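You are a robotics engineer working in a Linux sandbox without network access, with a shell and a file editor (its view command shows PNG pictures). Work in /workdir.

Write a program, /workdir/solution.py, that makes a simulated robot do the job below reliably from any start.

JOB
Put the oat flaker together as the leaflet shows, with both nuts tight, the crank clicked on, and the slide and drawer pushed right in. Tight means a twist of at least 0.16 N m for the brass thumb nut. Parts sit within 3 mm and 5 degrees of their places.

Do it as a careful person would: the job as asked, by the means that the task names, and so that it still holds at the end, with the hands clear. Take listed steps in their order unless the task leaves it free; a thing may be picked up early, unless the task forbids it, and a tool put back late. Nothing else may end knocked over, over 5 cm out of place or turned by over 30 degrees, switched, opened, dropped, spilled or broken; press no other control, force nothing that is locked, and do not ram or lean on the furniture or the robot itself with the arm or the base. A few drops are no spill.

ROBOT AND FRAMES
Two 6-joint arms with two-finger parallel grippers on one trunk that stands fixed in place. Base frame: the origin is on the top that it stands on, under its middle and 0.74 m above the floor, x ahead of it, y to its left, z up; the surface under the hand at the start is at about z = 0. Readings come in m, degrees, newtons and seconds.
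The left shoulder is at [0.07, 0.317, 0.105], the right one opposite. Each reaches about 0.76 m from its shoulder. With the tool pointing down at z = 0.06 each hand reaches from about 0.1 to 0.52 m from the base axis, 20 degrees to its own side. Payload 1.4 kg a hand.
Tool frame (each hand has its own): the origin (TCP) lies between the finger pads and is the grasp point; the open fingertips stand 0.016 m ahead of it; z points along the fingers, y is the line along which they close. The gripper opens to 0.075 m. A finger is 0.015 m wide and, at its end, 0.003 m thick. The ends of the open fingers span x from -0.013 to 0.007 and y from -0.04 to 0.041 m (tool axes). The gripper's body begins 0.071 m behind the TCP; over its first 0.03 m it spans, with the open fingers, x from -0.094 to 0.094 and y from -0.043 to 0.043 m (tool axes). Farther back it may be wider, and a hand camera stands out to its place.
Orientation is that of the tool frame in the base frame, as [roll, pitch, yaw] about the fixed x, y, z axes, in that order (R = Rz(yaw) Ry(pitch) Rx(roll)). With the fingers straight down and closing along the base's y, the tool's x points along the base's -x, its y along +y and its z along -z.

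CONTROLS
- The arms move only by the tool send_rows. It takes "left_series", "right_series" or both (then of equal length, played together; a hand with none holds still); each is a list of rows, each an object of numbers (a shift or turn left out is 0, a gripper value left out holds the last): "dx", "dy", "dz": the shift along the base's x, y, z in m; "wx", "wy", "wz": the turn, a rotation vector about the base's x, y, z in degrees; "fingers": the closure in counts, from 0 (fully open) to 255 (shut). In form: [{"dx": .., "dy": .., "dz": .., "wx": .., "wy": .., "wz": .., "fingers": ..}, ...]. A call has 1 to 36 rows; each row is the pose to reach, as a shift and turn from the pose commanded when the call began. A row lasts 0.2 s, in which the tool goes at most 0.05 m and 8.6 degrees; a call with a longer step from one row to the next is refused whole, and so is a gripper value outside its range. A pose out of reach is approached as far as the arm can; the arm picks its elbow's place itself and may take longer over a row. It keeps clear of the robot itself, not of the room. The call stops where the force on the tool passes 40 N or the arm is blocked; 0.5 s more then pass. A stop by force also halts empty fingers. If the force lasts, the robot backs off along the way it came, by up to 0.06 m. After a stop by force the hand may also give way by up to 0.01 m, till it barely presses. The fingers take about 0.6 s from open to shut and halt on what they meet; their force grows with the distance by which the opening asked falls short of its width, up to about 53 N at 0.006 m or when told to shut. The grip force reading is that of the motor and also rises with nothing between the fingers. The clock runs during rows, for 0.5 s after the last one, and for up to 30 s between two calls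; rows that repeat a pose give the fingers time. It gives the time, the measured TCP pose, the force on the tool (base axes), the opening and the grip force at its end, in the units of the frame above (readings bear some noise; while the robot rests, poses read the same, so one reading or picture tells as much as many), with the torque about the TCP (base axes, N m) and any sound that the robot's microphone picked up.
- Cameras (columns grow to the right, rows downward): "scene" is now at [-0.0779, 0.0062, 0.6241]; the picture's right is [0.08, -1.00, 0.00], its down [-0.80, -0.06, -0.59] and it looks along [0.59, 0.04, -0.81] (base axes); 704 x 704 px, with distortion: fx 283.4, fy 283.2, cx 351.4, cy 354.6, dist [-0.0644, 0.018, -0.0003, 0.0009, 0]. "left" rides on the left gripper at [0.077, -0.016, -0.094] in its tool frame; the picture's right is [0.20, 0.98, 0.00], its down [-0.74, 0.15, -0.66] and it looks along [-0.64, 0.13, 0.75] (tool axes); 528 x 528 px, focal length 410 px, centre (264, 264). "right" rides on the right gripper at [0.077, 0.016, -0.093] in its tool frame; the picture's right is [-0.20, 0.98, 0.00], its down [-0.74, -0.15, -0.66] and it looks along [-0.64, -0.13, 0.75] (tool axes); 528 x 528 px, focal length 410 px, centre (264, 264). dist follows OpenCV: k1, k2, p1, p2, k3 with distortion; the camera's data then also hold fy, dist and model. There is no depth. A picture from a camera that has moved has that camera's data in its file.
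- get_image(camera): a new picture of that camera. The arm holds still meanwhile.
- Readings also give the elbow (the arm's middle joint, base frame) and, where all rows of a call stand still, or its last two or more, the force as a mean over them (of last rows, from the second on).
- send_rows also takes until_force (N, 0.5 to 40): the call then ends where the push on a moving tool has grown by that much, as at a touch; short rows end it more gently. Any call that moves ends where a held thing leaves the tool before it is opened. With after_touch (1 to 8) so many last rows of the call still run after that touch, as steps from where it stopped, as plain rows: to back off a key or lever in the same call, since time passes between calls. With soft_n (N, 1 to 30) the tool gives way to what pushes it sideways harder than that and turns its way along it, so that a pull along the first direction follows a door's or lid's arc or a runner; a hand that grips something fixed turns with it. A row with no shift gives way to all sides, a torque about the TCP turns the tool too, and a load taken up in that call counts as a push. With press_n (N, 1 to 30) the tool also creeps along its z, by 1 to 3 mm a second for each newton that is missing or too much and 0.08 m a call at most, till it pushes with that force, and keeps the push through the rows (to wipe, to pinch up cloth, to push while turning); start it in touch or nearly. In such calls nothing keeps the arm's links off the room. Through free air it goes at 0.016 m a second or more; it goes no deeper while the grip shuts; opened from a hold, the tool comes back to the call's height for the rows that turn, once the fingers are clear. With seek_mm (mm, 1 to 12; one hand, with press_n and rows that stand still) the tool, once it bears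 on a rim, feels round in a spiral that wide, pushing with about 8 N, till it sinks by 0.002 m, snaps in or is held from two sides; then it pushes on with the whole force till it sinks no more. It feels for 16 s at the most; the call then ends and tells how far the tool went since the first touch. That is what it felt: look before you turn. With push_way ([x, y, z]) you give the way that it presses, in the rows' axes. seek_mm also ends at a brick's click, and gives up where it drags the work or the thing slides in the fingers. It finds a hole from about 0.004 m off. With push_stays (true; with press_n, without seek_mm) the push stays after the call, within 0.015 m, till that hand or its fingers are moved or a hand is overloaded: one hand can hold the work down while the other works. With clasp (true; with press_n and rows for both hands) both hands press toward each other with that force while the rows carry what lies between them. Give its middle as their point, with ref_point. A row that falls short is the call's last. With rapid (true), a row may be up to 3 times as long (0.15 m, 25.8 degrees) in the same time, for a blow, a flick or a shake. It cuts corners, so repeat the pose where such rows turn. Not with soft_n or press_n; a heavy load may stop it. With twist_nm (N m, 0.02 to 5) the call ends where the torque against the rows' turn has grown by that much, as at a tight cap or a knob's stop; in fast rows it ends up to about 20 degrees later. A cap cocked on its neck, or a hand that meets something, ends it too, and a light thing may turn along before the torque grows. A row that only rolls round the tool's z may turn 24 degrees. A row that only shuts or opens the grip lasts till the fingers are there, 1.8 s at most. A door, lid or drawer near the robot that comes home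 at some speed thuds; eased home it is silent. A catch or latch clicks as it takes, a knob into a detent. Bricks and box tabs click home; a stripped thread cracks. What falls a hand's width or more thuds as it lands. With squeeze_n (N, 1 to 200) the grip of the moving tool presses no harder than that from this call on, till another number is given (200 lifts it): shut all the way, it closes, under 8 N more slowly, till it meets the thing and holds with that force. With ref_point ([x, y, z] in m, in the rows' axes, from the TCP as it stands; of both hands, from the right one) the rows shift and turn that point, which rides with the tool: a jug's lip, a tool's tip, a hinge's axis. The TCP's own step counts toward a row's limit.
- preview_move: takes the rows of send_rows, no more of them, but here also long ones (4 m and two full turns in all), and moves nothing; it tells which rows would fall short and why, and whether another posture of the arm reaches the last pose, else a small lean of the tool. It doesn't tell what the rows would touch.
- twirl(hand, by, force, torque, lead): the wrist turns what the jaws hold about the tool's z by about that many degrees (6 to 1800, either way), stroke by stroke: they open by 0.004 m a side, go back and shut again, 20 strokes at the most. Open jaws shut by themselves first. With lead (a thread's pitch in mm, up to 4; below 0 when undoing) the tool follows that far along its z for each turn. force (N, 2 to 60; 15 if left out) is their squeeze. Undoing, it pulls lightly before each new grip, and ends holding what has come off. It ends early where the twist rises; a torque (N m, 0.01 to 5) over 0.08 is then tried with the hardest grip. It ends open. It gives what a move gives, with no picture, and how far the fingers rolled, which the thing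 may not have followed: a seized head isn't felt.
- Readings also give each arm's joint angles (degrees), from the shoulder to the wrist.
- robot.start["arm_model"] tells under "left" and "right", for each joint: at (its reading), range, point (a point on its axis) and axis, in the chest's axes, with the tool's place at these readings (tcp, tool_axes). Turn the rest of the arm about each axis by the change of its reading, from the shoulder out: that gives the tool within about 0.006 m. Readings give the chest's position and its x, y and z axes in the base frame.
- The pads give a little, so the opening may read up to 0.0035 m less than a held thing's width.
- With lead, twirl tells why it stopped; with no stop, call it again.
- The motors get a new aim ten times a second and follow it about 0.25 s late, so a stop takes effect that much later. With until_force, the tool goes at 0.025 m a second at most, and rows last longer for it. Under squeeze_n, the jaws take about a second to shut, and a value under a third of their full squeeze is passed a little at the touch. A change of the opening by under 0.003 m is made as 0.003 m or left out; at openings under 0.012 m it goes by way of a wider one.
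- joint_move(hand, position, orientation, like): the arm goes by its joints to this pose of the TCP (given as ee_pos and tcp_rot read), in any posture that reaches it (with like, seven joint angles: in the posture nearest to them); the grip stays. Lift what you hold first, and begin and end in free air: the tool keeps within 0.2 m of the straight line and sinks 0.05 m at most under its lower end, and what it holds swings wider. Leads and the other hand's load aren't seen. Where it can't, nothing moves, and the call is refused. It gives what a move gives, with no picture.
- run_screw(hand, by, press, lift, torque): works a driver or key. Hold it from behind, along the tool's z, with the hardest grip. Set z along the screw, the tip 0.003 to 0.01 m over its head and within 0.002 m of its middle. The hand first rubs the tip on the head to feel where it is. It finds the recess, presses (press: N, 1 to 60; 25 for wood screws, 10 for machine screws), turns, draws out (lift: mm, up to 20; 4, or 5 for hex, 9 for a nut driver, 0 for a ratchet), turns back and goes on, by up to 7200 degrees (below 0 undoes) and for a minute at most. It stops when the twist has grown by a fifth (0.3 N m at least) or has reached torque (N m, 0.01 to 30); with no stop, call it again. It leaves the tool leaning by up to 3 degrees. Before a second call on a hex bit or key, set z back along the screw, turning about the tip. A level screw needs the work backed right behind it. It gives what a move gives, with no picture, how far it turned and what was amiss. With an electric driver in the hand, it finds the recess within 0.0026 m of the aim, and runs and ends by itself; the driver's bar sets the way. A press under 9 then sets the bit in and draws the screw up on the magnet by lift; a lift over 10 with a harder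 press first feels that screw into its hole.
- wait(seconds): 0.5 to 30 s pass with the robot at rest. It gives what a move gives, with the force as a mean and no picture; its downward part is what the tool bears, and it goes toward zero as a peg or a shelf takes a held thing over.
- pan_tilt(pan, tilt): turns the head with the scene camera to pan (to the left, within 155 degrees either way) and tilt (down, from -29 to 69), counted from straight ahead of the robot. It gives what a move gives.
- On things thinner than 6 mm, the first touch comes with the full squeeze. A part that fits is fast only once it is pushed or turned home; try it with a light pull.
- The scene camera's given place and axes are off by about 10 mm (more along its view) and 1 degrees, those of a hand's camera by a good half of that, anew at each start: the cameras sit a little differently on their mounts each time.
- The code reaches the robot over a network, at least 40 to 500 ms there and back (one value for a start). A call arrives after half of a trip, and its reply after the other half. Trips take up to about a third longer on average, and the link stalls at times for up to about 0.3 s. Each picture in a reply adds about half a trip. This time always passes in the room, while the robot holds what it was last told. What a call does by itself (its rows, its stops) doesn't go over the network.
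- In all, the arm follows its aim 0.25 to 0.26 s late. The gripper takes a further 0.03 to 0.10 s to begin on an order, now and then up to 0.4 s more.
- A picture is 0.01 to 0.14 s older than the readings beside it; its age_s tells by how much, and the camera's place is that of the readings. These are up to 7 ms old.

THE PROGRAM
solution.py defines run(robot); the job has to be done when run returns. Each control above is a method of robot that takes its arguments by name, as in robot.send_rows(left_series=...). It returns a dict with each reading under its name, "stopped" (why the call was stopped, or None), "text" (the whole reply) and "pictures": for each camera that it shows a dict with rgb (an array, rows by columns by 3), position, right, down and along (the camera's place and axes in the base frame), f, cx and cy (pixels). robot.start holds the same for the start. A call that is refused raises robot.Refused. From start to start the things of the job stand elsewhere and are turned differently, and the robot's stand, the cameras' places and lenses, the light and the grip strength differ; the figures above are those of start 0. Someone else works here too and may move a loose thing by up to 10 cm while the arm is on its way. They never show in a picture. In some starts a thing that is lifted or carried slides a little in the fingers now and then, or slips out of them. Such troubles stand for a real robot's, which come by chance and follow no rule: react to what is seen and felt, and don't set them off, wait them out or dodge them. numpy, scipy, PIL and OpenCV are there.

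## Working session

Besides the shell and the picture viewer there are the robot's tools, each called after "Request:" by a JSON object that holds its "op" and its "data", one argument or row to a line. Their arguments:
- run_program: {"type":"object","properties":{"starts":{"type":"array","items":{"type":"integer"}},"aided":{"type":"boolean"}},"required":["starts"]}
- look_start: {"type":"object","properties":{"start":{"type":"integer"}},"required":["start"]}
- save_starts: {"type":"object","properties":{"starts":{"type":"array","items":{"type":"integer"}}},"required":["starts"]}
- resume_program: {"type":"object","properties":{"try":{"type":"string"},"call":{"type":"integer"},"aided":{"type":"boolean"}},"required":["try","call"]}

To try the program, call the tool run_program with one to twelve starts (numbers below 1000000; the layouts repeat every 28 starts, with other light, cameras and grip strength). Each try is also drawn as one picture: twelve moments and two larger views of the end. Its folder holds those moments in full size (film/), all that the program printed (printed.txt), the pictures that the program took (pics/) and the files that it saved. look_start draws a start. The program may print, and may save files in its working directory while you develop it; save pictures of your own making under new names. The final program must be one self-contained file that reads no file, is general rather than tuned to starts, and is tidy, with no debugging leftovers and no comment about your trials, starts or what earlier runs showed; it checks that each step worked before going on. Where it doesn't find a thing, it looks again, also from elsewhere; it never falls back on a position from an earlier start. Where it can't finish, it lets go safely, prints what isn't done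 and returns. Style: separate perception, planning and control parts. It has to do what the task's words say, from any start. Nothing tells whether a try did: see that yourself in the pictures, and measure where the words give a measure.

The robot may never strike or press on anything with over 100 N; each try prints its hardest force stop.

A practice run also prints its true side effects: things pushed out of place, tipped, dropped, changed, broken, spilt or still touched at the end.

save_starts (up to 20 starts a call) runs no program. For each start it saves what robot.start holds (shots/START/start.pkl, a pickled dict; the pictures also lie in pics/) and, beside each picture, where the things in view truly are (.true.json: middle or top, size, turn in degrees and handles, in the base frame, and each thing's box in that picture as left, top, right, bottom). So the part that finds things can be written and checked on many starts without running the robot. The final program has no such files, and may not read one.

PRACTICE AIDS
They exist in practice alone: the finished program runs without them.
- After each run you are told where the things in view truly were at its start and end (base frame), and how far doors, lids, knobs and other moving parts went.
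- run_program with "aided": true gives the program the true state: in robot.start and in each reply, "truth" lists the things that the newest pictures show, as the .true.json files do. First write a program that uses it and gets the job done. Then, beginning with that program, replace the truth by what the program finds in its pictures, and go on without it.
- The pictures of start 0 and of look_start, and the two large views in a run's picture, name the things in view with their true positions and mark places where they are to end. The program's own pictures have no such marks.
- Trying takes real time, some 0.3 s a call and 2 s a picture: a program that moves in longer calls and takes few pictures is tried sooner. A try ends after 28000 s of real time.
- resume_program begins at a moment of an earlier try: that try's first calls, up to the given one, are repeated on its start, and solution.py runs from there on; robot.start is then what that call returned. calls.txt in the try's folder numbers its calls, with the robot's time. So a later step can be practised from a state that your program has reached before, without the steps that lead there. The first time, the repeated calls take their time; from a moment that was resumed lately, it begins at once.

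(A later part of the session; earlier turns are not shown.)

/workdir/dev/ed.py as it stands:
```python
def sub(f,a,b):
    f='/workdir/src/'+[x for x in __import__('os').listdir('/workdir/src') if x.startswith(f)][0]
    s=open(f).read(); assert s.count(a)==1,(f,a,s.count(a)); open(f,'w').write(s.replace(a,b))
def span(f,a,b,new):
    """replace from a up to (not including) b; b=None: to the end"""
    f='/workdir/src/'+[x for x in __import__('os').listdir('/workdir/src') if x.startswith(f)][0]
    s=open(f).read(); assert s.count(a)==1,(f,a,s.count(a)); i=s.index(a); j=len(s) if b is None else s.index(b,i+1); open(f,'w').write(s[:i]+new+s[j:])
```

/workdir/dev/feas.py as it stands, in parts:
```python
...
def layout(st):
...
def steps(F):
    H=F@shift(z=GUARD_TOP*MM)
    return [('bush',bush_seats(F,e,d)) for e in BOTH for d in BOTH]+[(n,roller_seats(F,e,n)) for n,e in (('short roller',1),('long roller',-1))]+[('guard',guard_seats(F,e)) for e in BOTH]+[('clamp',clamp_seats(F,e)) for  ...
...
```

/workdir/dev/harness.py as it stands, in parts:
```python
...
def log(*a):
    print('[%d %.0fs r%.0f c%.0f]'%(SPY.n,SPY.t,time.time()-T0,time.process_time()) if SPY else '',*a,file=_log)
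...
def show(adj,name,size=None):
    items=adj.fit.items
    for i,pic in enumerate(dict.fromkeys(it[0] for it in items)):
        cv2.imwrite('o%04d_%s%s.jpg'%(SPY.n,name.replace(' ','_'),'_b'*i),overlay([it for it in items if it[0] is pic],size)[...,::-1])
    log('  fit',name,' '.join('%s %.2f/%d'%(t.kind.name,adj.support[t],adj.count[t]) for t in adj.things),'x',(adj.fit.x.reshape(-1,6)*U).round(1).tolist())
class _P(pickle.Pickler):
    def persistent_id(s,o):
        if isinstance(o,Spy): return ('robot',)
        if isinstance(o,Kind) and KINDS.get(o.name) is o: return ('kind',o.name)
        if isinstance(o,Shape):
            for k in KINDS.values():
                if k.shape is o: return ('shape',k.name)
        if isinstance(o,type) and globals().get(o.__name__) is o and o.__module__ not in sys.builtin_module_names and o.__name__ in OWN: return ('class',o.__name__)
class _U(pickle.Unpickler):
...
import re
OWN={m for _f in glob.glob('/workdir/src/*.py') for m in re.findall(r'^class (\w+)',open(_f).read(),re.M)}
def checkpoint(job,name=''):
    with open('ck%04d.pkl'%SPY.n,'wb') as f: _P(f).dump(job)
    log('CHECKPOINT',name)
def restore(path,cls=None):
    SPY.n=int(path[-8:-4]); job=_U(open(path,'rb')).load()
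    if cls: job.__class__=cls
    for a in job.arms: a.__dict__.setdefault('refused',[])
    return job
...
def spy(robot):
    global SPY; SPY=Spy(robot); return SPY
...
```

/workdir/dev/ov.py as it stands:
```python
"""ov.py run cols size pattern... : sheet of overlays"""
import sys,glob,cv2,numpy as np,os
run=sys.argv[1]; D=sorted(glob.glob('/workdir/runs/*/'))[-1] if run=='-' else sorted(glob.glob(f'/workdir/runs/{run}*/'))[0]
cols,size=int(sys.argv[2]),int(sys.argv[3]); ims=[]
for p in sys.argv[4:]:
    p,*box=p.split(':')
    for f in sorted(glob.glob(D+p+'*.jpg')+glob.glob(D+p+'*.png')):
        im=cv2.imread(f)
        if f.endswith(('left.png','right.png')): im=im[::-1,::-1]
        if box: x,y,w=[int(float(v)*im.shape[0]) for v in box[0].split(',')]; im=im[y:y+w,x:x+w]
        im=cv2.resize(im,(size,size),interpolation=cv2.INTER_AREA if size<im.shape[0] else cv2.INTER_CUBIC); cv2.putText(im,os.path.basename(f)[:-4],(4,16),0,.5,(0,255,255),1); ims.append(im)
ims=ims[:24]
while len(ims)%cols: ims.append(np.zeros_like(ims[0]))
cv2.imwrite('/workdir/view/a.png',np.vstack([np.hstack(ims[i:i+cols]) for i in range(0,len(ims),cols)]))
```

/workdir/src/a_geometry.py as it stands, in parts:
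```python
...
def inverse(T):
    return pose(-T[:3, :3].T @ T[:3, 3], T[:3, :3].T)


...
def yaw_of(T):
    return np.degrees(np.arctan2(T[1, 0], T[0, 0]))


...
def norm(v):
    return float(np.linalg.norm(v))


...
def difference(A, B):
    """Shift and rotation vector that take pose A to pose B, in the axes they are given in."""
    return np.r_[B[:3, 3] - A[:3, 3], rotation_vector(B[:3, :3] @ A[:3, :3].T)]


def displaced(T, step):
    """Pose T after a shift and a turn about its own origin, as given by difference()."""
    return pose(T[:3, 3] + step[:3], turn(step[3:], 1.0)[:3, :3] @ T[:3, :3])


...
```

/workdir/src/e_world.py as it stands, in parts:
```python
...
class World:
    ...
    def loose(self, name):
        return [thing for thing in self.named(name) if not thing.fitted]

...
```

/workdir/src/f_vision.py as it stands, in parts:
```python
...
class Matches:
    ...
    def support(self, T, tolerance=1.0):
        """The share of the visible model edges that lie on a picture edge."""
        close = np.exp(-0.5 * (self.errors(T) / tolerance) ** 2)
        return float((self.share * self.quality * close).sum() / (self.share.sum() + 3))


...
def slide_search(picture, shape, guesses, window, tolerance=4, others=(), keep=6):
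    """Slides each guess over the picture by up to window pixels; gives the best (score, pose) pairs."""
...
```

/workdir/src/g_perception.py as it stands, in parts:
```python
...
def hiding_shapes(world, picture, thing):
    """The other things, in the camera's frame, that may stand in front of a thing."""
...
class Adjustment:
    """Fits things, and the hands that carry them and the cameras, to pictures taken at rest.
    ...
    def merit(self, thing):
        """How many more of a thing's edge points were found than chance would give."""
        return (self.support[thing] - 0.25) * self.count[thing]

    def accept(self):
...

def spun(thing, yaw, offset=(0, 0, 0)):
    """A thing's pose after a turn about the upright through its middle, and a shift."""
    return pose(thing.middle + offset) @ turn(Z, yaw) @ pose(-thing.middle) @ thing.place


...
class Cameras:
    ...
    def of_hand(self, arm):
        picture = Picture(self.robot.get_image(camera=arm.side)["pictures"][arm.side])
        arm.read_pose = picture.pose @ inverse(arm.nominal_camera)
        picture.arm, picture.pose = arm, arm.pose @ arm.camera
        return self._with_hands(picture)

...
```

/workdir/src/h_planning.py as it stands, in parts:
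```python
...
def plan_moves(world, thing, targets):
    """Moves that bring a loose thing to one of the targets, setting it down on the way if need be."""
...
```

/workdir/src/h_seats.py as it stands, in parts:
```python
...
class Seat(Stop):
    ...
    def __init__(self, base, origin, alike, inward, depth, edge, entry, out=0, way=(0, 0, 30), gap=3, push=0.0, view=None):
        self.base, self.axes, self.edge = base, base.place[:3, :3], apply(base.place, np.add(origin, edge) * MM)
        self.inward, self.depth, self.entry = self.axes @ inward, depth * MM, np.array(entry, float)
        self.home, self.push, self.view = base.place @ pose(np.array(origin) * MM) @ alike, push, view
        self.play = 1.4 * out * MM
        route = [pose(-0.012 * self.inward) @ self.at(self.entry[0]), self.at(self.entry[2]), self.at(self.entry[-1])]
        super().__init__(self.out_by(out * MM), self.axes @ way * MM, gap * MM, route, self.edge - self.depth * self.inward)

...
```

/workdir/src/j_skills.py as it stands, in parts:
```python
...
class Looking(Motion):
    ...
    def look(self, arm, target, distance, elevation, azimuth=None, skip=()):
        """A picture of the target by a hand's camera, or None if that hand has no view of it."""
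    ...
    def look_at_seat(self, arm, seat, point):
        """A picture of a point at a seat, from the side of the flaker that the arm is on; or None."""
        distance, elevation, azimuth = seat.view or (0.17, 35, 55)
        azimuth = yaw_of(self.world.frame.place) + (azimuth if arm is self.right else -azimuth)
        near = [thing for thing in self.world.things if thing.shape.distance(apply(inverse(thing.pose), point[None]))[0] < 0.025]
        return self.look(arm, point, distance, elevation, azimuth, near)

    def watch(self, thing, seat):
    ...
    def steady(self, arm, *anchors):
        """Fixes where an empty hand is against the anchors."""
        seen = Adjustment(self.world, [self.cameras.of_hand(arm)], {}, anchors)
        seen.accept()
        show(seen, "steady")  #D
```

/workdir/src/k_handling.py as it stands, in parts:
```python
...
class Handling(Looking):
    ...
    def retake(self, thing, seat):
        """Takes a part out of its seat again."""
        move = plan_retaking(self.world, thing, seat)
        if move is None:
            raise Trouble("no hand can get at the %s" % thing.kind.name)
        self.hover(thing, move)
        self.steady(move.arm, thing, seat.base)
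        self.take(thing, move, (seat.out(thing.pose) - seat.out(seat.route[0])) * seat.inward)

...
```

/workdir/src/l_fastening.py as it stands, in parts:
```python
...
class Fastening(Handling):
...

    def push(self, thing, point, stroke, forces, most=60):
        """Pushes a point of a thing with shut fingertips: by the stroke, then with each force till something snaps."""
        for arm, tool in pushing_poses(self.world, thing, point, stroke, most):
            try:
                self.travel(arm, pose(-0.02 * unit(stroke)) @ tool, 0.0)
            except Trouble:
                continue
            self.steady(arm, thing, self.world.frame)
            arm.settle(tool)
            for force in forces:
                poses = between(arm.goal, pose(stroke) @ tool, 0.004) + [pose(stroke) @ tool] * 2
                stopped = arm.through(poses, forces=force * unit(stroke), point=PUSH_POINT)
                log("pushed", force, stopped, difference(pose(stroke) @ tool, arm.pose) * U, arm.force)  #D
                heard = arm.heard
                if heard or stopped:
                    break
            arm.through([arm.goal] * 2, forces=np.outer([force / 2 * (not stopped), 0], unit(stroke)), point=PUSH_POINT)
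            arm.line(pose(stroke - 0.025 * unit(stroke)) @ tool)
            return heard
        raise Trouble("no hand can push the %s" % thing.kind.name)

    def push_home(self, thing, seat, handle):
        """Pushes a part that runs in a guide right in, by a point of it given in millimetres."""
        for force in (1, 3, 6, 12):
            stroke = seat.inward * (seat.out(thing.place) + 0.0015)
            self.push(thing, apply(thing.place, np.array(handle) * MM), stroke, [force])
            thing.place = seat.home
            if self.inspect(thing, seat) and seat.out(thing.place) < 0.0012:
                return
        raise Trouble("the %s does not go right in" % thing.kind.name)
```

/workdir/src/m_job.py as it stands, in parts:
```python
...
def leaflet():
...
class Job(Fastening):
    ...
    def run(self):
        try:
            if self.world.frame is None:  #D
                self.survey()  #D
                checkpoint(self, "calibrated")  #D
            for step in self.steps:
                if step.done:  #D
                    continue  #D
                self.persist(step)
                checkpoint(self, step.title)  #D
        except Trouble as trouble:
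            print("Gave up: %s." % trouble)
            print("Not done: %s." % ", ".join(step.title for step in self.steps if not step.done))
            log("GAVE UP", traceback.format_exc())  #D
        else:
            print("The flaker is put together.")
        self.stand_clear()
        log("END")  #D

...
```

```bash
cd /workdir; python - <<'EOF'
exec(open('/workdir/dev/ed.py').read())
sub('h_s','''        self.play = 1.4 * out * MM
''','''        self.play, self.mouth = 1.4 * out * MM, self.edge - self.depth * self.inward
''')
sub('h_s','route, self.edge - self.depth * self.inward)','route, self.mouth)')
EOF
cat dev/feas.py; python -m pyflakes --version; python -m pylint --version
```

```text
"""feas.py steps [starts]: plans every move offline from the true layout"""
import os; os.chdir('/tmp')
exec(open('/workdir/dev/harness.py').read())
class R: pass
FR=pickle.load(open('/workdir/dev/frames.pkl','rb'))
def layout(st):
    f=f'/workdir/dev/cache/lay{st}.pkl'; rb=R(); rb.start=pickle.load(open(f'/workdir/shots/{st}/start.pkl','rb')); s=Handling(rb); w=s.world
    if not os.path.exists(f):
        Stocktaking(w,s.cameras._with_hands(Picture(rb.start['pictures']['scene']))).find_all(); L=[(t.kind.name,t.place) for t in w.things if t.kind.name in ('leaflet','bowl')]
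        seen=[]
        for j in glob.glob(f'/workdir/shots/{st}/pics/*.true.json'):
            seen+=[t for t in json.load(open(j))['things'] if t['name'] in NAMES and not any(t['centre']==u['centre'] for u in seen)]
        for t in seen:
            k=KINDS[NAMES[t['name']]]; yaw=t['yaw']+90 if 'roller' not in k.name and k.name!='crank' else wrap(t['yaw'],180) if 'roller' in k.name else wrap(t['yaw'],90)
            T=k.at(np.array(t['centre']),yaw,k.lying[0]); T[2,3]+=t['centre'][2]-apply(T,k.shape.middle)[2]; L.append((k.name,T))
            for stand,mem in STANDS.items():
                if k.name==mem[0][0] and stand not in dict(L):
                    o=[u for u in seen if NAMES[u['name']]==mem[1][0] and u is not t]
                    if o: L.append((stand,flat_pose(*(np.add(t['centre'],o[0]['centre'])/2)[:2],yaw)))
        os.makedirs('/workdir/dev/cache',exist_ok=True); pickle.dump(L,open(f,'wb')); return layout(st)
    for n,T in pickle.load(open(f,'rb')): w.add(n,T)
    w.frame=w.add('frame',flat_pose(*FR[st][:2,3],yaw_of(FR[st]))); w.things.append(obstacle(shift(.74),(40,100),(-900,900),(0,900)))
    for a,sg in zip(s.arms,BOTH): a.read_pose=a.nominal.tool_pose(np.array(ASIDE)*[sg,1,1,1,1,1]); a.aim=a.joints
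    return s
def steps(F):
    H=F@shift(z=GUARD_TOP*MM)
    return [('bush',bush_seats(F,e,d)) for e in BOTH for d in BOTH]+[(n,roller_seats(F,e,n)) for n,e in (('short roller',1),('long roller',-1))]+[('guard',guard_seats(F,e)) for e in BOTH]+[('clamp',clamp_seats(F,e)) for e in BOTH]+[('nut',nut_seats(F,e)) for e in BOTH]+[('crank',crank_seats(F)),('hopper',hopper_seats(F)),('slide',slide_seats(H)),('drawer',drawer_seats(F)),('lid',lid_seats(H))]
if __name__=='__main__':
  sel=sys.argv[1].split(','); V=len(sys.argv)>2
  for st in map(int,sys.argv[2].split(',')) if V else range(28):
    s=layout(st); w=s.world; out=[]; t0=time.time()
    for name,seats in steps(w.frame.place):
        th=min(w.loose(name),key=lambda t:norm(t.middle-w.frame.middle)) if w.loose(name) else None
        if sel==['all'] or name.split()[-1] in sel:
            ms=plan_moves(w,th,seats) if th else None
            out.append(name[:2]+':'+('?' if th is None else 'XX' if ms is None else ''.join(m.arm.side[0] for m in ms)))
            if V and ms: print('  ',name,[(m.arm.side,((m.source.place@th.kind.grasps[m.grasp])[:3,2]).round(1).tolist(),((m.target.place@th.kind.grasps[m.grasp])[:3,2]).round(1).tolist()) for m in ms])
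        th=th or w.add(name,seats[0].home); th.place,th.fitted=seats[0].home,True
    print(st,'y%+.2f'%w.frame.place[1,3],' '.join(out),'%.0fs'%(time.time()-t0),flush=True)
python3.13: No module named pyflakes
python3.13: No module named pylint
```

```bash
cd /workdir; python - <<'EOF'
s=open('dev/feas.py').read()
s=s[:s.index('def steps(F)')]+'''if __name__=='__main__':
  sel=sys.argv[1].split(','); V=len(sys.argv)>2
  for st in map(int,sys.argv[2].split(',')) if V else range(28):
    s=layout(st); w=s.world; out=[]; t0=time.time()
    for step in leaflet():
        name,seats=step.name,step.seats(w)
        th=min(w.loose(name),key=lambda t:norm(t.middle-w.frame.middle)) if w.loose(name) else None
        if sel==['all'] or name.split()[-1] in sel:
            ms=plan_moves(w,th,seats) if th else None
            out.append(name[:2]+':'+('?' if th is None else 'XX' if ms is None else ''.join(m.arm.side[0] for m in ms)))
            if V and ms: print('  ',name,[(m.arm.side,m.grasp,((m.source.place@th.kind.grasps[m.grasp])[:3,2]).round(1).tolist(),((m.target.place@th.kind.grasps[m.grasp])[:3,2]).round(1).tolist()) for m in ms])
        th=th or w.add(name,seats[0].home); th.place,th.fitted=seats[0].home,True
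    print(st,'y%+.2f'%w.frame.place[1,3],' '.join(out),'%.0fs'%(time.time()-t0),flush=True)
'''
open('dev/feas.py','w').write(s)
EOF
python dev/feas.py slide,drawer,lid 16,0,7
```

```text
   slide [('right', 9, [-0.3, 0.2, -0.9], [0.3, 0.0, -0.9])]
   drawer [('right', 33, [0.0, 0.0, -1.0], [0.0, 0.0, -1.0]), ('left', 60, [0.3, -0.8, -0.5], [0.0, -0.9, -0.5])]
   lid [('right', 97, [0.7, -0.2, -0.6], [0.4, 0.7, -0.6])]
16 y+0.01 sl:r dr:rl li:r 1s
   slide [('right', 13, [0.0, 0.0, -1.0], [0.0, 0.0, -1.0]), ('left', 6, [0.2, -0.5, -0.9], [0.5, -0.0, -0.9])]
   drawer [('right', 35, [0.1, -0.2, -1.0], [0.1, 0.2, -1.0]), ('right', 94, [0.8, -0.3, -0.5], [0.0, 0.9, -0.5])]
   lid [('right', 97, [0.7, -0.3, -0.6], [0.4, 0.7, -0.6])]
0 y+0.04 sl:rl dr:rr li:r 2s
   slide [('right', 6, [0.5, 0.2, -0.9], [0.5, -0.0, -0.9])]
   drawer [('right', 69, [0.3, 0.2, -0.9], [-0.0, -0.3, -0.9])]
   lid [('right', 99, [0.6, 0.0, -0.8], [0.3, 0.6, -0.8])]
7 y-0.10 sl:r dr:r li:r 0s
```

Request:
{"op": "resume_program", "data": {
  "try": "032_start16",
  "call": 554
}}

```text
start 16: the program ran to its end; ended at 1343 s after 63 calls; force stops 0; side effects: none; picture: runs/035_start16/film.png
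truly, at the start (base frame, m): bronze bush middle [0.162, 0.149, 0.011], turned 32.0 degrees; bronze bush middle [0.254, 0.206, 0.011], turned -108.0 degrees; bronze bush middle [0.468, 0.038, 0.011], turned 79.0 degrees; bronze bush middle [0.457, 0.405, 0.011], turned -159.0 degrees; long roller middle [0.434, 0.17, 0.024], turned -169.0 degrees; short roller middle [0.494, 0.188, 0.024], turned 11.0 degrees; clear guard middle [0.354, 0.324, 0.035], turned -90.0 degrees; bearing clamp middle [0.259, 0.35, 0.012], turned 135.0 degrees; clear guard middle [0.402, 0.324, 0.035], turned -90.0 degrees; oat hopper middle [0.461, -0.175, 0.056], turned -173.0 degrees; feed slide middle [0.321, -0.31, 0.009], turned 51.0 degrees; hopper lid middle [0.563, -0.343, 0.02], turned -79.0 degrees; flake drawer middle [0.283, -0.439, 0.029], turned -98.0 degrees; brass thumb nut middle [0.191, -0.179, 0.008], turned 128.0 degrees; brass thumb nut middle [0.164, -0.232, 0.008], turned -99.0 degrees; flaker crank middle [0.307, -0.202, 0.01], turned 3.0 degrees
truly, at the end (base frame, m): bronze bush middle [0.365, 0.051, 0.119], turned -90.0 degrees; bronze bush middle [0.335, 0.051, 0.119], turned 90.0 degrees; long roller middle [0.335, -0.005, 0.118], turned 180.0 degrees; short roller middle [0.365, 0.0, 0.118], turned 0.0 degrees; bearing clamp middle [0.349, 0.051, 0.136], turned 90.0 degrees; clear guard middle [0.312, 0.0, 0.108], turned 90.0 degrees; bearing clamp middle [0.349, -0.051, 0.136], turned -91.0 degrees; oat hopper middle [0.351, 0.0, 0.188], turned -90.0 degrees; feed slide middle [0.339, 0.0, 0.167], turned -90.0 degrees; hopper lid middle [0.563, -0.343, 0.02], turned -79.0 degrees; flake drawer middle [0.283, -0.439, 0.029], turned -98.0 degrees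; brass thumb nut middle [0.35, 0.051, 0.156], turned 149.0 degrees; brass thumb nut middle [0.35, -0.051, 0.156], turned 18.0 degrees; flaker crank middle [0.333, -0.115, 0.082], turned 180.0 degrees; roller rest middle [0.463, 0.182, 0.012], turned -79.0 degrees; slotted block middle [0.377, 0.324, 0.009], turned -90.0 degrees
```

```bash
cd /workdir; sed -e 's/ x \[\[.*//' -e 's/ r[0-9]* c[0-9]*\]/]/' runs/035_start16/log.txt | grep -v sag | cut -c1-200
```

```text
[558 1193s]   fit locate slide slide 0.84/398
[558 1193s] moves slide [ 313.9  -306.89    8.59] [('right', 13, array([ 0.,  0., -1.]), array([148.  ,  48.96])), ('left', 6, array([ 0.5 ,  0.02, -0.87]), array([257.43,   2.06]))]
[560 1197s]   fit before grasp slide 0.79/202
[562 1201s] closed 29.0 28.800000000000004 [ 0.42  1.46 -0.35 -0.01  0.29 -0.05] [-1.3 -0.2  1.6]
[564 1203s]   fit sight slide 0.76/193
[572 1234s]   fit locate slide slide 0.84/297
[572 1234s] moves slide [157.79  14.51   8.6 ] [('left', 6, array([ 0.5 ,  0.02, -0.87]), array([257.43,   2.06]))]
[575 1238s]   fit before grasp slide 0.70/266
[577 1242s] closed 29.0 28.800000000000004 [-1.22  0.55 -0.22 -0.16 -0.05 -0.27] [-0.5  0.4  0.8]
[579 1244s]   fit sight slide 0.69/124
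[584 1257s]   fit sight slide 0.78/353 hopper 0.77/607
[587 1260s]   fit sight slide 0.77/363 hopper 0.77/590
[587 1260s] hover [-0.38 -1.4  -1.18  0.62 -0.03 -0.06]
[588 1265s] entered 0 short 0.8 [-0.76  0.26  0.24 -0.29 -0.05 -0.05] [-1.4  2.5 -2.6]
[589 1268s] sunk 1.5 short -1.5 [ 1.55 -0.48  1.02 -0.12  0.24  0.01] [-1.1  1.5 -0.8]
[594 1271s]   fit inspect slide 0.64/321 hopper 0.66/596
[594 1271s] error slide [-39.12   0.37  -0.67   0.11  -0.58  -0.53]
[598 1284s]   fit steady slide 0.64/111 frame 0.62/421
[600 1290s] pushed 1 None [-5.49 -0.45 -5.34  0.94  0.17 -1.11] [-7.2  2.4  1.2]
[604 1300s]   fit inspect slide 0.28/150 hopper 0.35/534
[607 1313s]   fit inspect slide 0.87/121 hopper 0.70/842
[607 1313s] error slide [-1.04  0.54 -1.84 -0.46 -0.88 -0.59]
[609 1322s]   fit steady slide 0.73/122 frame 0.67/310
[611 1326s] pushed 3 None [-1.64  1.3   0.76  0.48 -0.2   0.21] [-6.1 -1.3  1.3]
[617 1342s]   fit inspect slide 0.67/86 hopper 0.70/414
[617 1342s] error slide [-0.11 -0.18 -0.07 -0.   -0.48 -0.4 ]
[617 1342s] Traceback (most recent call last):
  File "<string>", line 6, in run
  File "/workdir/src/m_job.py", line 49, in run
    checkpoint(self, step.title)  #D
    ~~~~~~~~~~^^^^^^^^^^^^^^^^^^
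  File "<string>", line 55, in checkpoint
_pickle.PicklingError: Can't pickle <function bush_seats at 0x7eff85e509a0>: import of module '<run_path>' failed
```

```bash
cd /workdir; python dev/ov.py 035 3 500 o0598 o0604 o0607 o0609 o0617; grep -E '^\[(598|604|607|609|617)' runs/035_start16/log.txt | grep fit | cut -c1-200
```

```text
[598 1284s r91 c12]   fit steady slide 0.64/111 frame 0.62/421 x [[-2.2, -0.6, 0.3, -0.4, 0.1, -0.1]]
[604 1300s r107 c13]   fit inspect slide 0.28/150 hopper 0.35/534 x [[-1.8, -1.3, -1.1, 0.7, -0.8, -0.2], [-0.6, 0.3, -1.1, -0.3, -0.8, -0.8]]
[607 1313s r118 c14]   fit inspect slide 0.87/121 hopper 0.70/842 x [[0.6, -0.3, -1.4, 0.1, 0.1, 0.0], [-1.2, 0.3, -1.4, -0.5, -0.9, -0.6]]
[609 1322s r126 c16]   fit steady slide 0.73/122 frame 0.67/310 x [[-0.2, 0.4, -1.4, 0.1, -0.4, 0.3]]
[617 1342s r143 c18]   fit inspect slide 0.67/86 hopper 0.70/414 x [[-2.1, -0.2, 1.0, 0.4, -0.1, 0.1], [-0.2, -0.4, 0.2, -0.0, -0.5, -0.4]]
```

View /workdir/view/a.png

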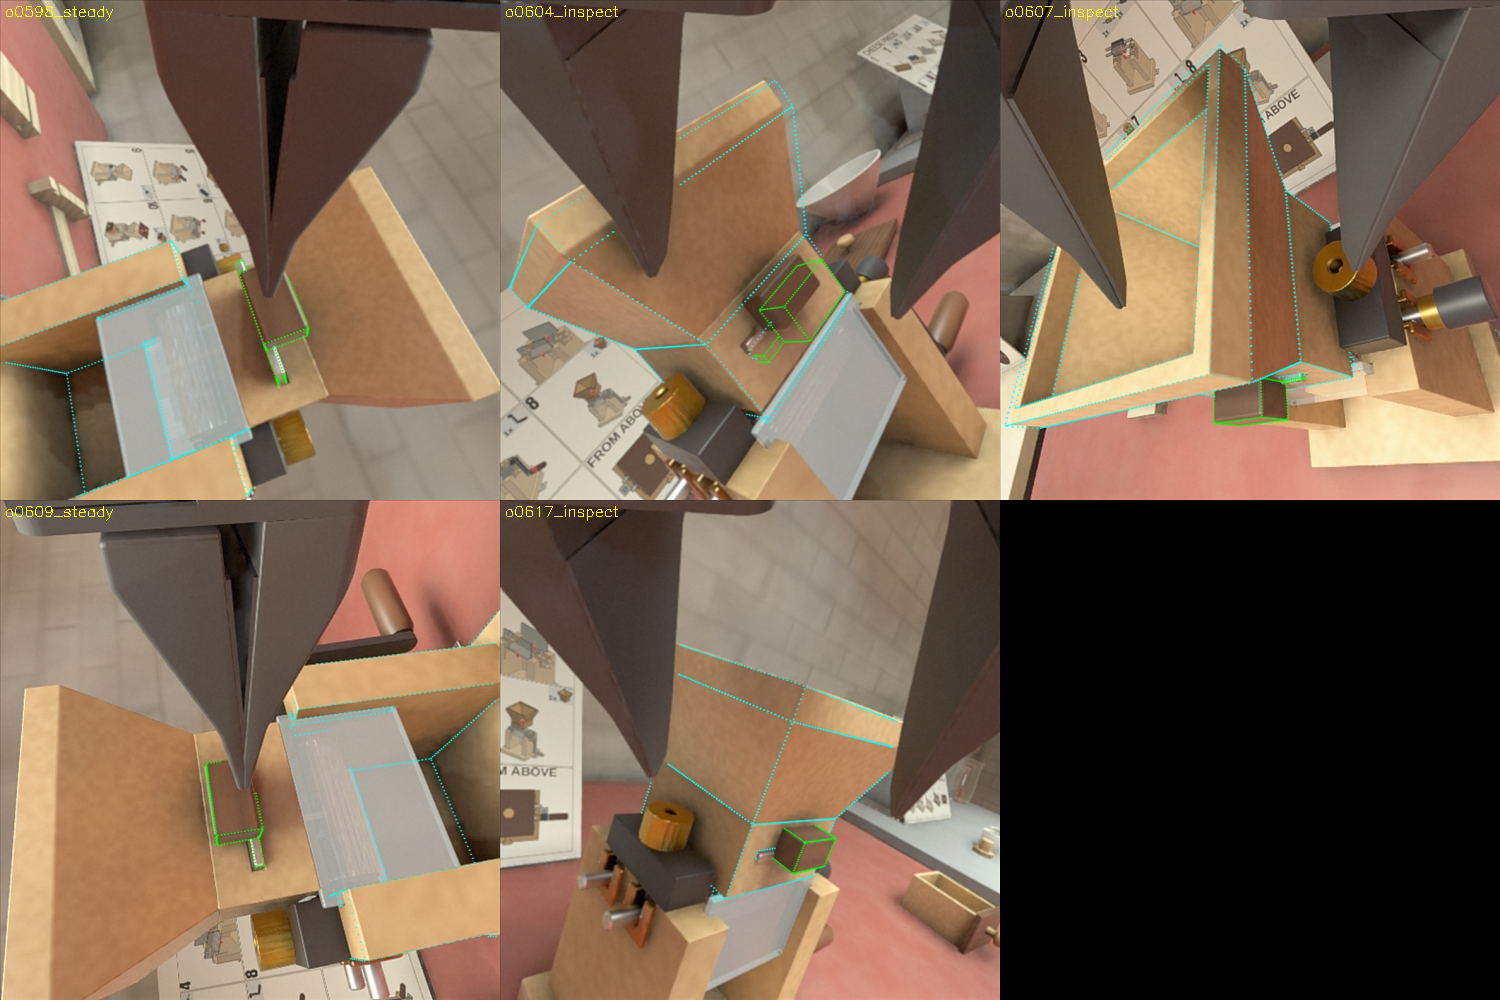

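```bash
cd /workdir; python - <<'EOF'
exec(open('/workdir/dev/ed.py').read())
sub('g_p','''def spun(''','''def align(world, picture, *anchors):
    """Fixes where a hand is from its picture of things whose places are known, the largest of them first."""
    arm, base = picture.arm, anchors[0]
    fits = [Adjustment(world, [picture], {}, anchors, (20, 8, 4, 3, 2, 2))]
    if fits[0].support[base] < 0.55:
        steps = np.random.default_rng(0).normal(0, [0.002] * 3 + [1] * 3, (40, 6))
        guesses = [inverse(displaced(arm.pose, step) @ arm.camera) @ base.pose for step in steps]
        for _, T in slide_search(picture, base.shape, guesses, 24, 6, hiding_shapes(world, picture, base), 3):
            arm.correction = difference(fits[0].tools[arm], base.pose @ inverse(arm.camera @ T))
            fits.append(Adjustment(world, [picture], {}, anchors, (8, 6, 4, 3, 2, 2)))
    best = max(fits, key=lambda fit: fit.merit(base)).accept()
    picture.pose = arm.pose @ arm.camera
    return best


def spun(''')
sub('j_s','''        return self.look(arm, point, distance, elevation, azimuth, near)
''','''        picture = self.look(arm, point, distance, elevation, azimuth, near)
        if picture is not None:
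            align(self.world, picture, seat.base)
        return picture
''')
span('j_s','        seen = Adjustment(self.world, [self.cameras.of_hand(arm)], {}, anchors)',None,'''        seen = align(self.world, self.cameras.of_hand(arm), *anchors)
        show(seen, "steady")  #D
''')
sub('k_h','self.steady(move.arm, thing, seat.base)','self.steady(move.arm, seat.base, thing)')
sub('l_f','self.steady(arm, thing, self.world.frame)','self.steady(arm, seat.base, thing)')
sub('l_f','def push(self, thing, point, stroke, forces, most=60):','def push(self, thing, seat, point, stroke, forces, most=60):')
sub('l_f','self.push(thing, apply','self.push(thing, seat, apply')
sub('l_f','for force in (1, 3, 6, 12):','for force in (3, 4, 7, 12):')
span('m_j','            if self.world.frame is None:  #D','        except Trouble as trouble:\n            print("Gave','''            self.survey()
            for step in self.steps:
                self.persist(step)
''')
s=open('dev/harness.py').read()
s=s.replace("""        if isinstance(o,type) and""","""        if isinstance(o,type(log)) and globals().get(o.__name__) is o: return ('class',o.__name__)
        if isinstance(o,type) and""")
s=s.replace("OWN={m for","OWN={'DevJob'}|{m for")
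s+='''class DevJob(Job):
    until=None
    def survey(s):
        if s.world.frame is None:
            Job.survey(s); log('frame',s.world.frame.place[:2,3]*1e3,yaw_of(s.world.frame.place)); checkpoint(s,'calibrated')
    def persist(s,step):
        if step.done: return
        if step.title==s.until: raise SystemError('stop')
        Job.persist(s,step); checkpoint(s,step.title)
def go(s):
    try: s.run()
    except Exception: log(traceback.format_exc())
'''
open('dev/harness.py','w').write(s)
EOF
cat > dev/exp1.py <<'EOF'
exec(open('/workdir/dev/harness.py').read())
def run(robot):
    robot=spy(robot); s=restore('/workdir/runs/032_start16/ck0554.pkl',DevJob); w=s.world; s.watcher=None; s.steps=leaflet()
    for st in s.steps[:14]: st.done=True
    for a in s.arms: a.correction=np.zeros(6)
    go(s)
EOF
cat > dev/lg.sh <<'EOF'
#!/bin/bash
# lg.sh run-glob [regex] [width]: compact log
for d in /workdir/runs/$1*/; do echo "== $(basename $d)"; sed -E -e 's/ x \[\[.*//' -e 's/ r[0-9]+ c[0-9]+\]/]/' -e 's/array\(//g' -e 's/\]\)/]/g' -e 's/ +/ /g' -e 's/([0-9]\.[0-9])[0-9]{3,}/\1/g' $d/log.txt | grep -v ' sag ' | grep -E "${2:-.}" | cut -c1-${3:-170}; done
EOF
chmod +x dev/lg.sh
```

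```text
(no output)
```

Request:
{"op": "resume_program", "data": {
  "try": "032_start16",
  "call": 554
}}

```text
start 16: the program ran to its end; ended at 1550 s after 160 calls; force stops 0; side effects: none; picture: runs/036_start16/film.png
truly, at the start (base frame, m): bronze bush middle [0.162, 0.149, 0.011], turned 32.0 degrees; bronze bush middle [0.254, 0.206, 0.011], turned -108.0 degrees; bronze bush middle [0.468, 0.038, 0.011], turned 79.0 degrees; bronze bush middle [0.457, 0.405, 0.011], turned -159.0 degrees; long roller middle [0.434, 0.17, 0.024], turned -169.0 degrees; short roller middle [0.494, 0.188, 0.024], turned 11.0 degrees; clear guard middle [0.354, 0.324, 0.035], turned -90.0 degrees; bearing clamp middle [0.259, 0.35, 0.012], turned 135.0 degrees; clear guard middle [0.402, 0.324, 0.035], turned -90.0 degrees; oat hopper middle [0.461, -0.175, 0.056], turned -173.0 degrees; feed slide middle [0.321, -0.31, 0.009], turned 51.0 degrees; hopper lid middle [0.563, -0.343, 0.02], turned -79.0 degrees; flake drawer middle [0.283, -0.439, 0.029], turned -98.0 degrees; brass thumb nut middle [0.191, -0.179, 0.008], turned 128.0 degrees; brass thumb nut middle [0.164, -0.232, 0.008], turned -99.0 degrees; flaker crank middle [0.307, -0.202, 0.01], turned 3.0 degrees
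truly, at the end (base frame, m): long roller middle [0.335, -0.005, 0.118], turned 180.0 degrees; short roller middle [0.365, 0.0, 0.118], turned 0.0 degrees; bearing clamp middle [0.349, 0.051, 0.136], turned 90.0 degrees; clear guard middle [0.312, 0.0, 0.108], turned 90.0 degrees; bearing clamp middle [0.349, -0.051, 0.136], turned -91.0 degrees; oat hopper middle [0.35, 0.0, 0.188], turned -90.0 degrees; feed slide middle [0.338, 0.0, 0.167], turned -90.0 degrees; hopper lid middle [0.349, 0.0, 0.257], turned 0.0 degrees; flake drawer middle [0.33, 0.0, 0.047], turned -90.0 degrees; brass thumb nut middle [0.35, 0.051, 0.156], turned 149.0 degrees; brass thumb nut middle [0.35, -0.051, 0.156], turned 18.0 degrees; flaker crank middle [0.333, -0.115, 0.082], turned 180.0 degrees; follower middle [0.275, -0.975, 0.02], turned -90.0 degrees
The flaker is put together.
```

```bash
cd /workdir; dev/lg.sh 036
```

```text
== 036_start16
[558 1193s] fit locate slide slide 0.84/398
[558 1193s] moves slide [ 313.89 -306.89 8.59] [('right', 13, [ 0., 0., -1.], [148. , 48.96]), ('left', 6, [ 0.5 , 0.02, -0.87], [257.43, 2.06])]
[560 1197s] fit before grasp slide 0.79/206
[562 1201s] closed 29.4 28.8 [-0.72 1.72 -1.24 -0.12 -0.19 0.11] [-1.5 0.6 0.4]
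[564 1203s] fit sight slide 0.78/192
[572 1235s] fit locate slide slide 0.84/298
[572 1235s] moves slide [158.22 13.6 8.6 ] [('left', 6, [ 0.5 , 0.02, -0.87], [257.43, 2.06])]
[575 1240s] fit before grasp slide 0.73/246
[577 1244s] closed 29.0 28.8 [-0.33 1.02 0. -0.15 0.04 -0.12] [-0.4 0. 1.4]
[579 1246s] fit sight slide 0.68/125
[584 1259s] fit sight slide 0.74/358 hopper 0.78/608
[587 1263s] fit sight slide 0.74/359 hopper 0.77/595
[587 1263s] hover [-0.9 -0.78 -1.45 0.31 0.39 0.07]
[588 1268s] entered 0 short 6.3 [-6.24 0.18 -1.68 -0.12 0.93 -0.19] [-2.6 2.3 -2.8]
[592 1270s] fit sight slide 0.76/359 hopper 0.77/603
[592 1270s] hover [-1.42 1.31 -0.72 0.19 -0.14 -0.07]
[593 1275s] entered 1 short 0.7 [-0.73 0.12 0.13 0.26 -0.22 0.07] [-1.6 2.7 -2.3]
[594 1277s] sunk 1.5 short -1.2 [ 1.13 -0.22 0.74 -0.1 0.16 0.15] [-0.9 -0.9 -0.1]
[599 1281s] fit inspect slide 0.66/326 hopper 0.67/598
[599 1281s] error slide [-39.92 -0.62 -0.23 -0.25 -0.11 0.4 ]
[603 1294s] fit steady hopper 0.74/508 slide 0.69/112
[605 1300s] pushed 3 None [-5.1 1.54 -3.26 0.66 0.04 -0.39] [-9.1 5. 0.5]
[609 1310s] fit inspect slide 0.51/145 hopper 0.78/543
[609 1310s] error slide [-2.4 1.24 0.41 -0.2 -0.86 -0.6 ]
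[612 1323s] fit inspect slide 0.75/114 hopper 0.82/437
[612 1323s] error slide [-1.69 0.95 -0.05 0.41 -0.31 -0.9 ]
[614 1331s] fit steady hopper 0.85/547 slide 0.61/125
[616 1335s] pushed 4 None [-1.05 -0.86 1.85 0.38 -0.35 -0.28] [-6. -3. 1.2]
[622 1351s] fit inspect slide 0.62/130 hopper 0.73/619
[622 1351s] error slide [-0.52 2.22 0.49 1.88 0.28 -1.06]
[622 1351s] CHECKPOINT slide
[626 1361s] fit locate drawer drawer 0.84/544
[626 1361s] moves drawer [ 276.72 -437.14 28.24] [('right', 3, [ 0., 0., -1.], [ 332.24, -291.5 ]), ('left', 60, [ 0.01, -0.87, -0.5 ], [244.72, 3.14])]
[628 1365s] fit before grasp drawer 0.78/496
[630 1370s] closed 4.6 4.7 [-0.93 0.28 -1.37 0.14 -0.17 0.07] [-1. -0.1 -0.7]
[632 1371s] fit sight drawer 0.70/300
[639 1380s] fit locate drawer drawer 0.88/505
[639 1380s] moves drawer [ 361.02 -279.08 28.25] [('left', 60, [ 0.01, -0.87, -0.5 ], [244.72, 3.14])]
[643 1395s] fit before grasp drawer 0.62/241
[644 1397s] ODD send_rows {'the left forearm leant on something, up to 5 N': ''}
[645 1399s] closed 7.0 11.5 [16.82 4.67 3.24 -0.27 2.33 -0.3 ] [ 0.2 -0.7 2.8]
[647 1401s] TROUBLE drawer the fingers missed the drawer
[652 1416s] fit locate drawer drawer 0.88/509
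[652 1416s] moves drawer [ 356.26 -281. 28.25] [('left', 60, [ 0.01, -0.87, -0.5 ], [244.72, 3.14])]
[656 1432s] fit before grasp drawer 0.62/233
[657 1434s] ODD send_rows {'the left forearm leant on something, up to 4 N': ''}
[658 1436s] closed 11.2 11.5 [ 6.75 2.19 3.23 0.04 0.44 -0.27] [-1. 2.2 1.9]
[660 1437s] fit sight drawer 0.67/159
[665 1446s] fit sight drawer 0.71/365 frame 0.68/440
[668 1450s] fit sight drawer 0.73/419 frame 0.68/453
[668 1450s] hover [-0.78 2.44 -2.14 0.52 0.27 0.33]
[669 1455s] entered 0 short 0.8 [-0.86 1.4 -0.89 0.41 0.14 0.1 ] [-2. 0.2 -2.4]
[670 1457s] sunk 1.5 short -1.5 [ 1.4 -0.58 1.4 -0.07 0.05 0.09] [-2.6 0.3 -1.7]
[675 1460s] fit inspect drawer 0.68/357 frame 0.61/469
[675 1460s] error drawer [-41.77 0.39 0.37 0.54 -0.18 0.42]
[679 1475s] fit steady frame 0.74/382 drawer 0.72/163
[681 1481s] pushed 3 None [-5.6 -1.41 -2.91 -0.88 0.36 0.66] [-6.4 -0.7 -1.1]
[686 1488s] fit inspect drawer 0.59/322 frame 0.68/470
[686 1488s] error drawer [ 0.74 0.09 -0.35 0.17 -0.79 0.32]
[686 1488s] CHECKPOINT drawer
[688 1502s] fit locate lid lid 0.82/324
[688 1502s] moves lid [ 556.05 -337.07 18.36] [('right', 99, [ 0.31, 0.57, -0.76], [339.45, 1.96])]
[690 1506s] fit before grasp lid 0.73/184
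[692 1510s] closed 24.5 25.8 [ 0.75 -0.04 1.49 0.3 0.28 -0. ] [-0.9 0.7 1.3]
[694 1512s] fit sight lid 0.59/202
[699 1521s] fit sight lid 0.77/469 hopper 0.71/1049
[702 1525s] fit sight lid 0.76/482 hopper 0.70/868
[702 1525s] hover [-0.84 -1.27 -6.07 -0.77 0.96 -0.06]
[703 1530s] entered 0 short 2.0 [-0.18 0.07 1.96 0.41 -0.34 -0.21] [-2.2 -0.4 -4.2]
[704 1531s] sunk 1.5 short 0.0 [-0.18 0.09 -0.04 0.41 -0.34 -0.21] [-2.4 -1.6 -2.7]
[709 1535s] fit inspect lid 0.72/489 hopper 0.73/675
[709 1535s] error lid [-3.58 0.19 0.38 -0.01 -0.04 0.21]
[713 1544s] fit inspect lid 0.68/264 hopper 0.65/401
[713 1544s] error lid [ 0.19 -0.45 0.34 -0.18 0.06 0.15]
[713 1544s] CHECKPOINT lid
[714 1550s] END
```

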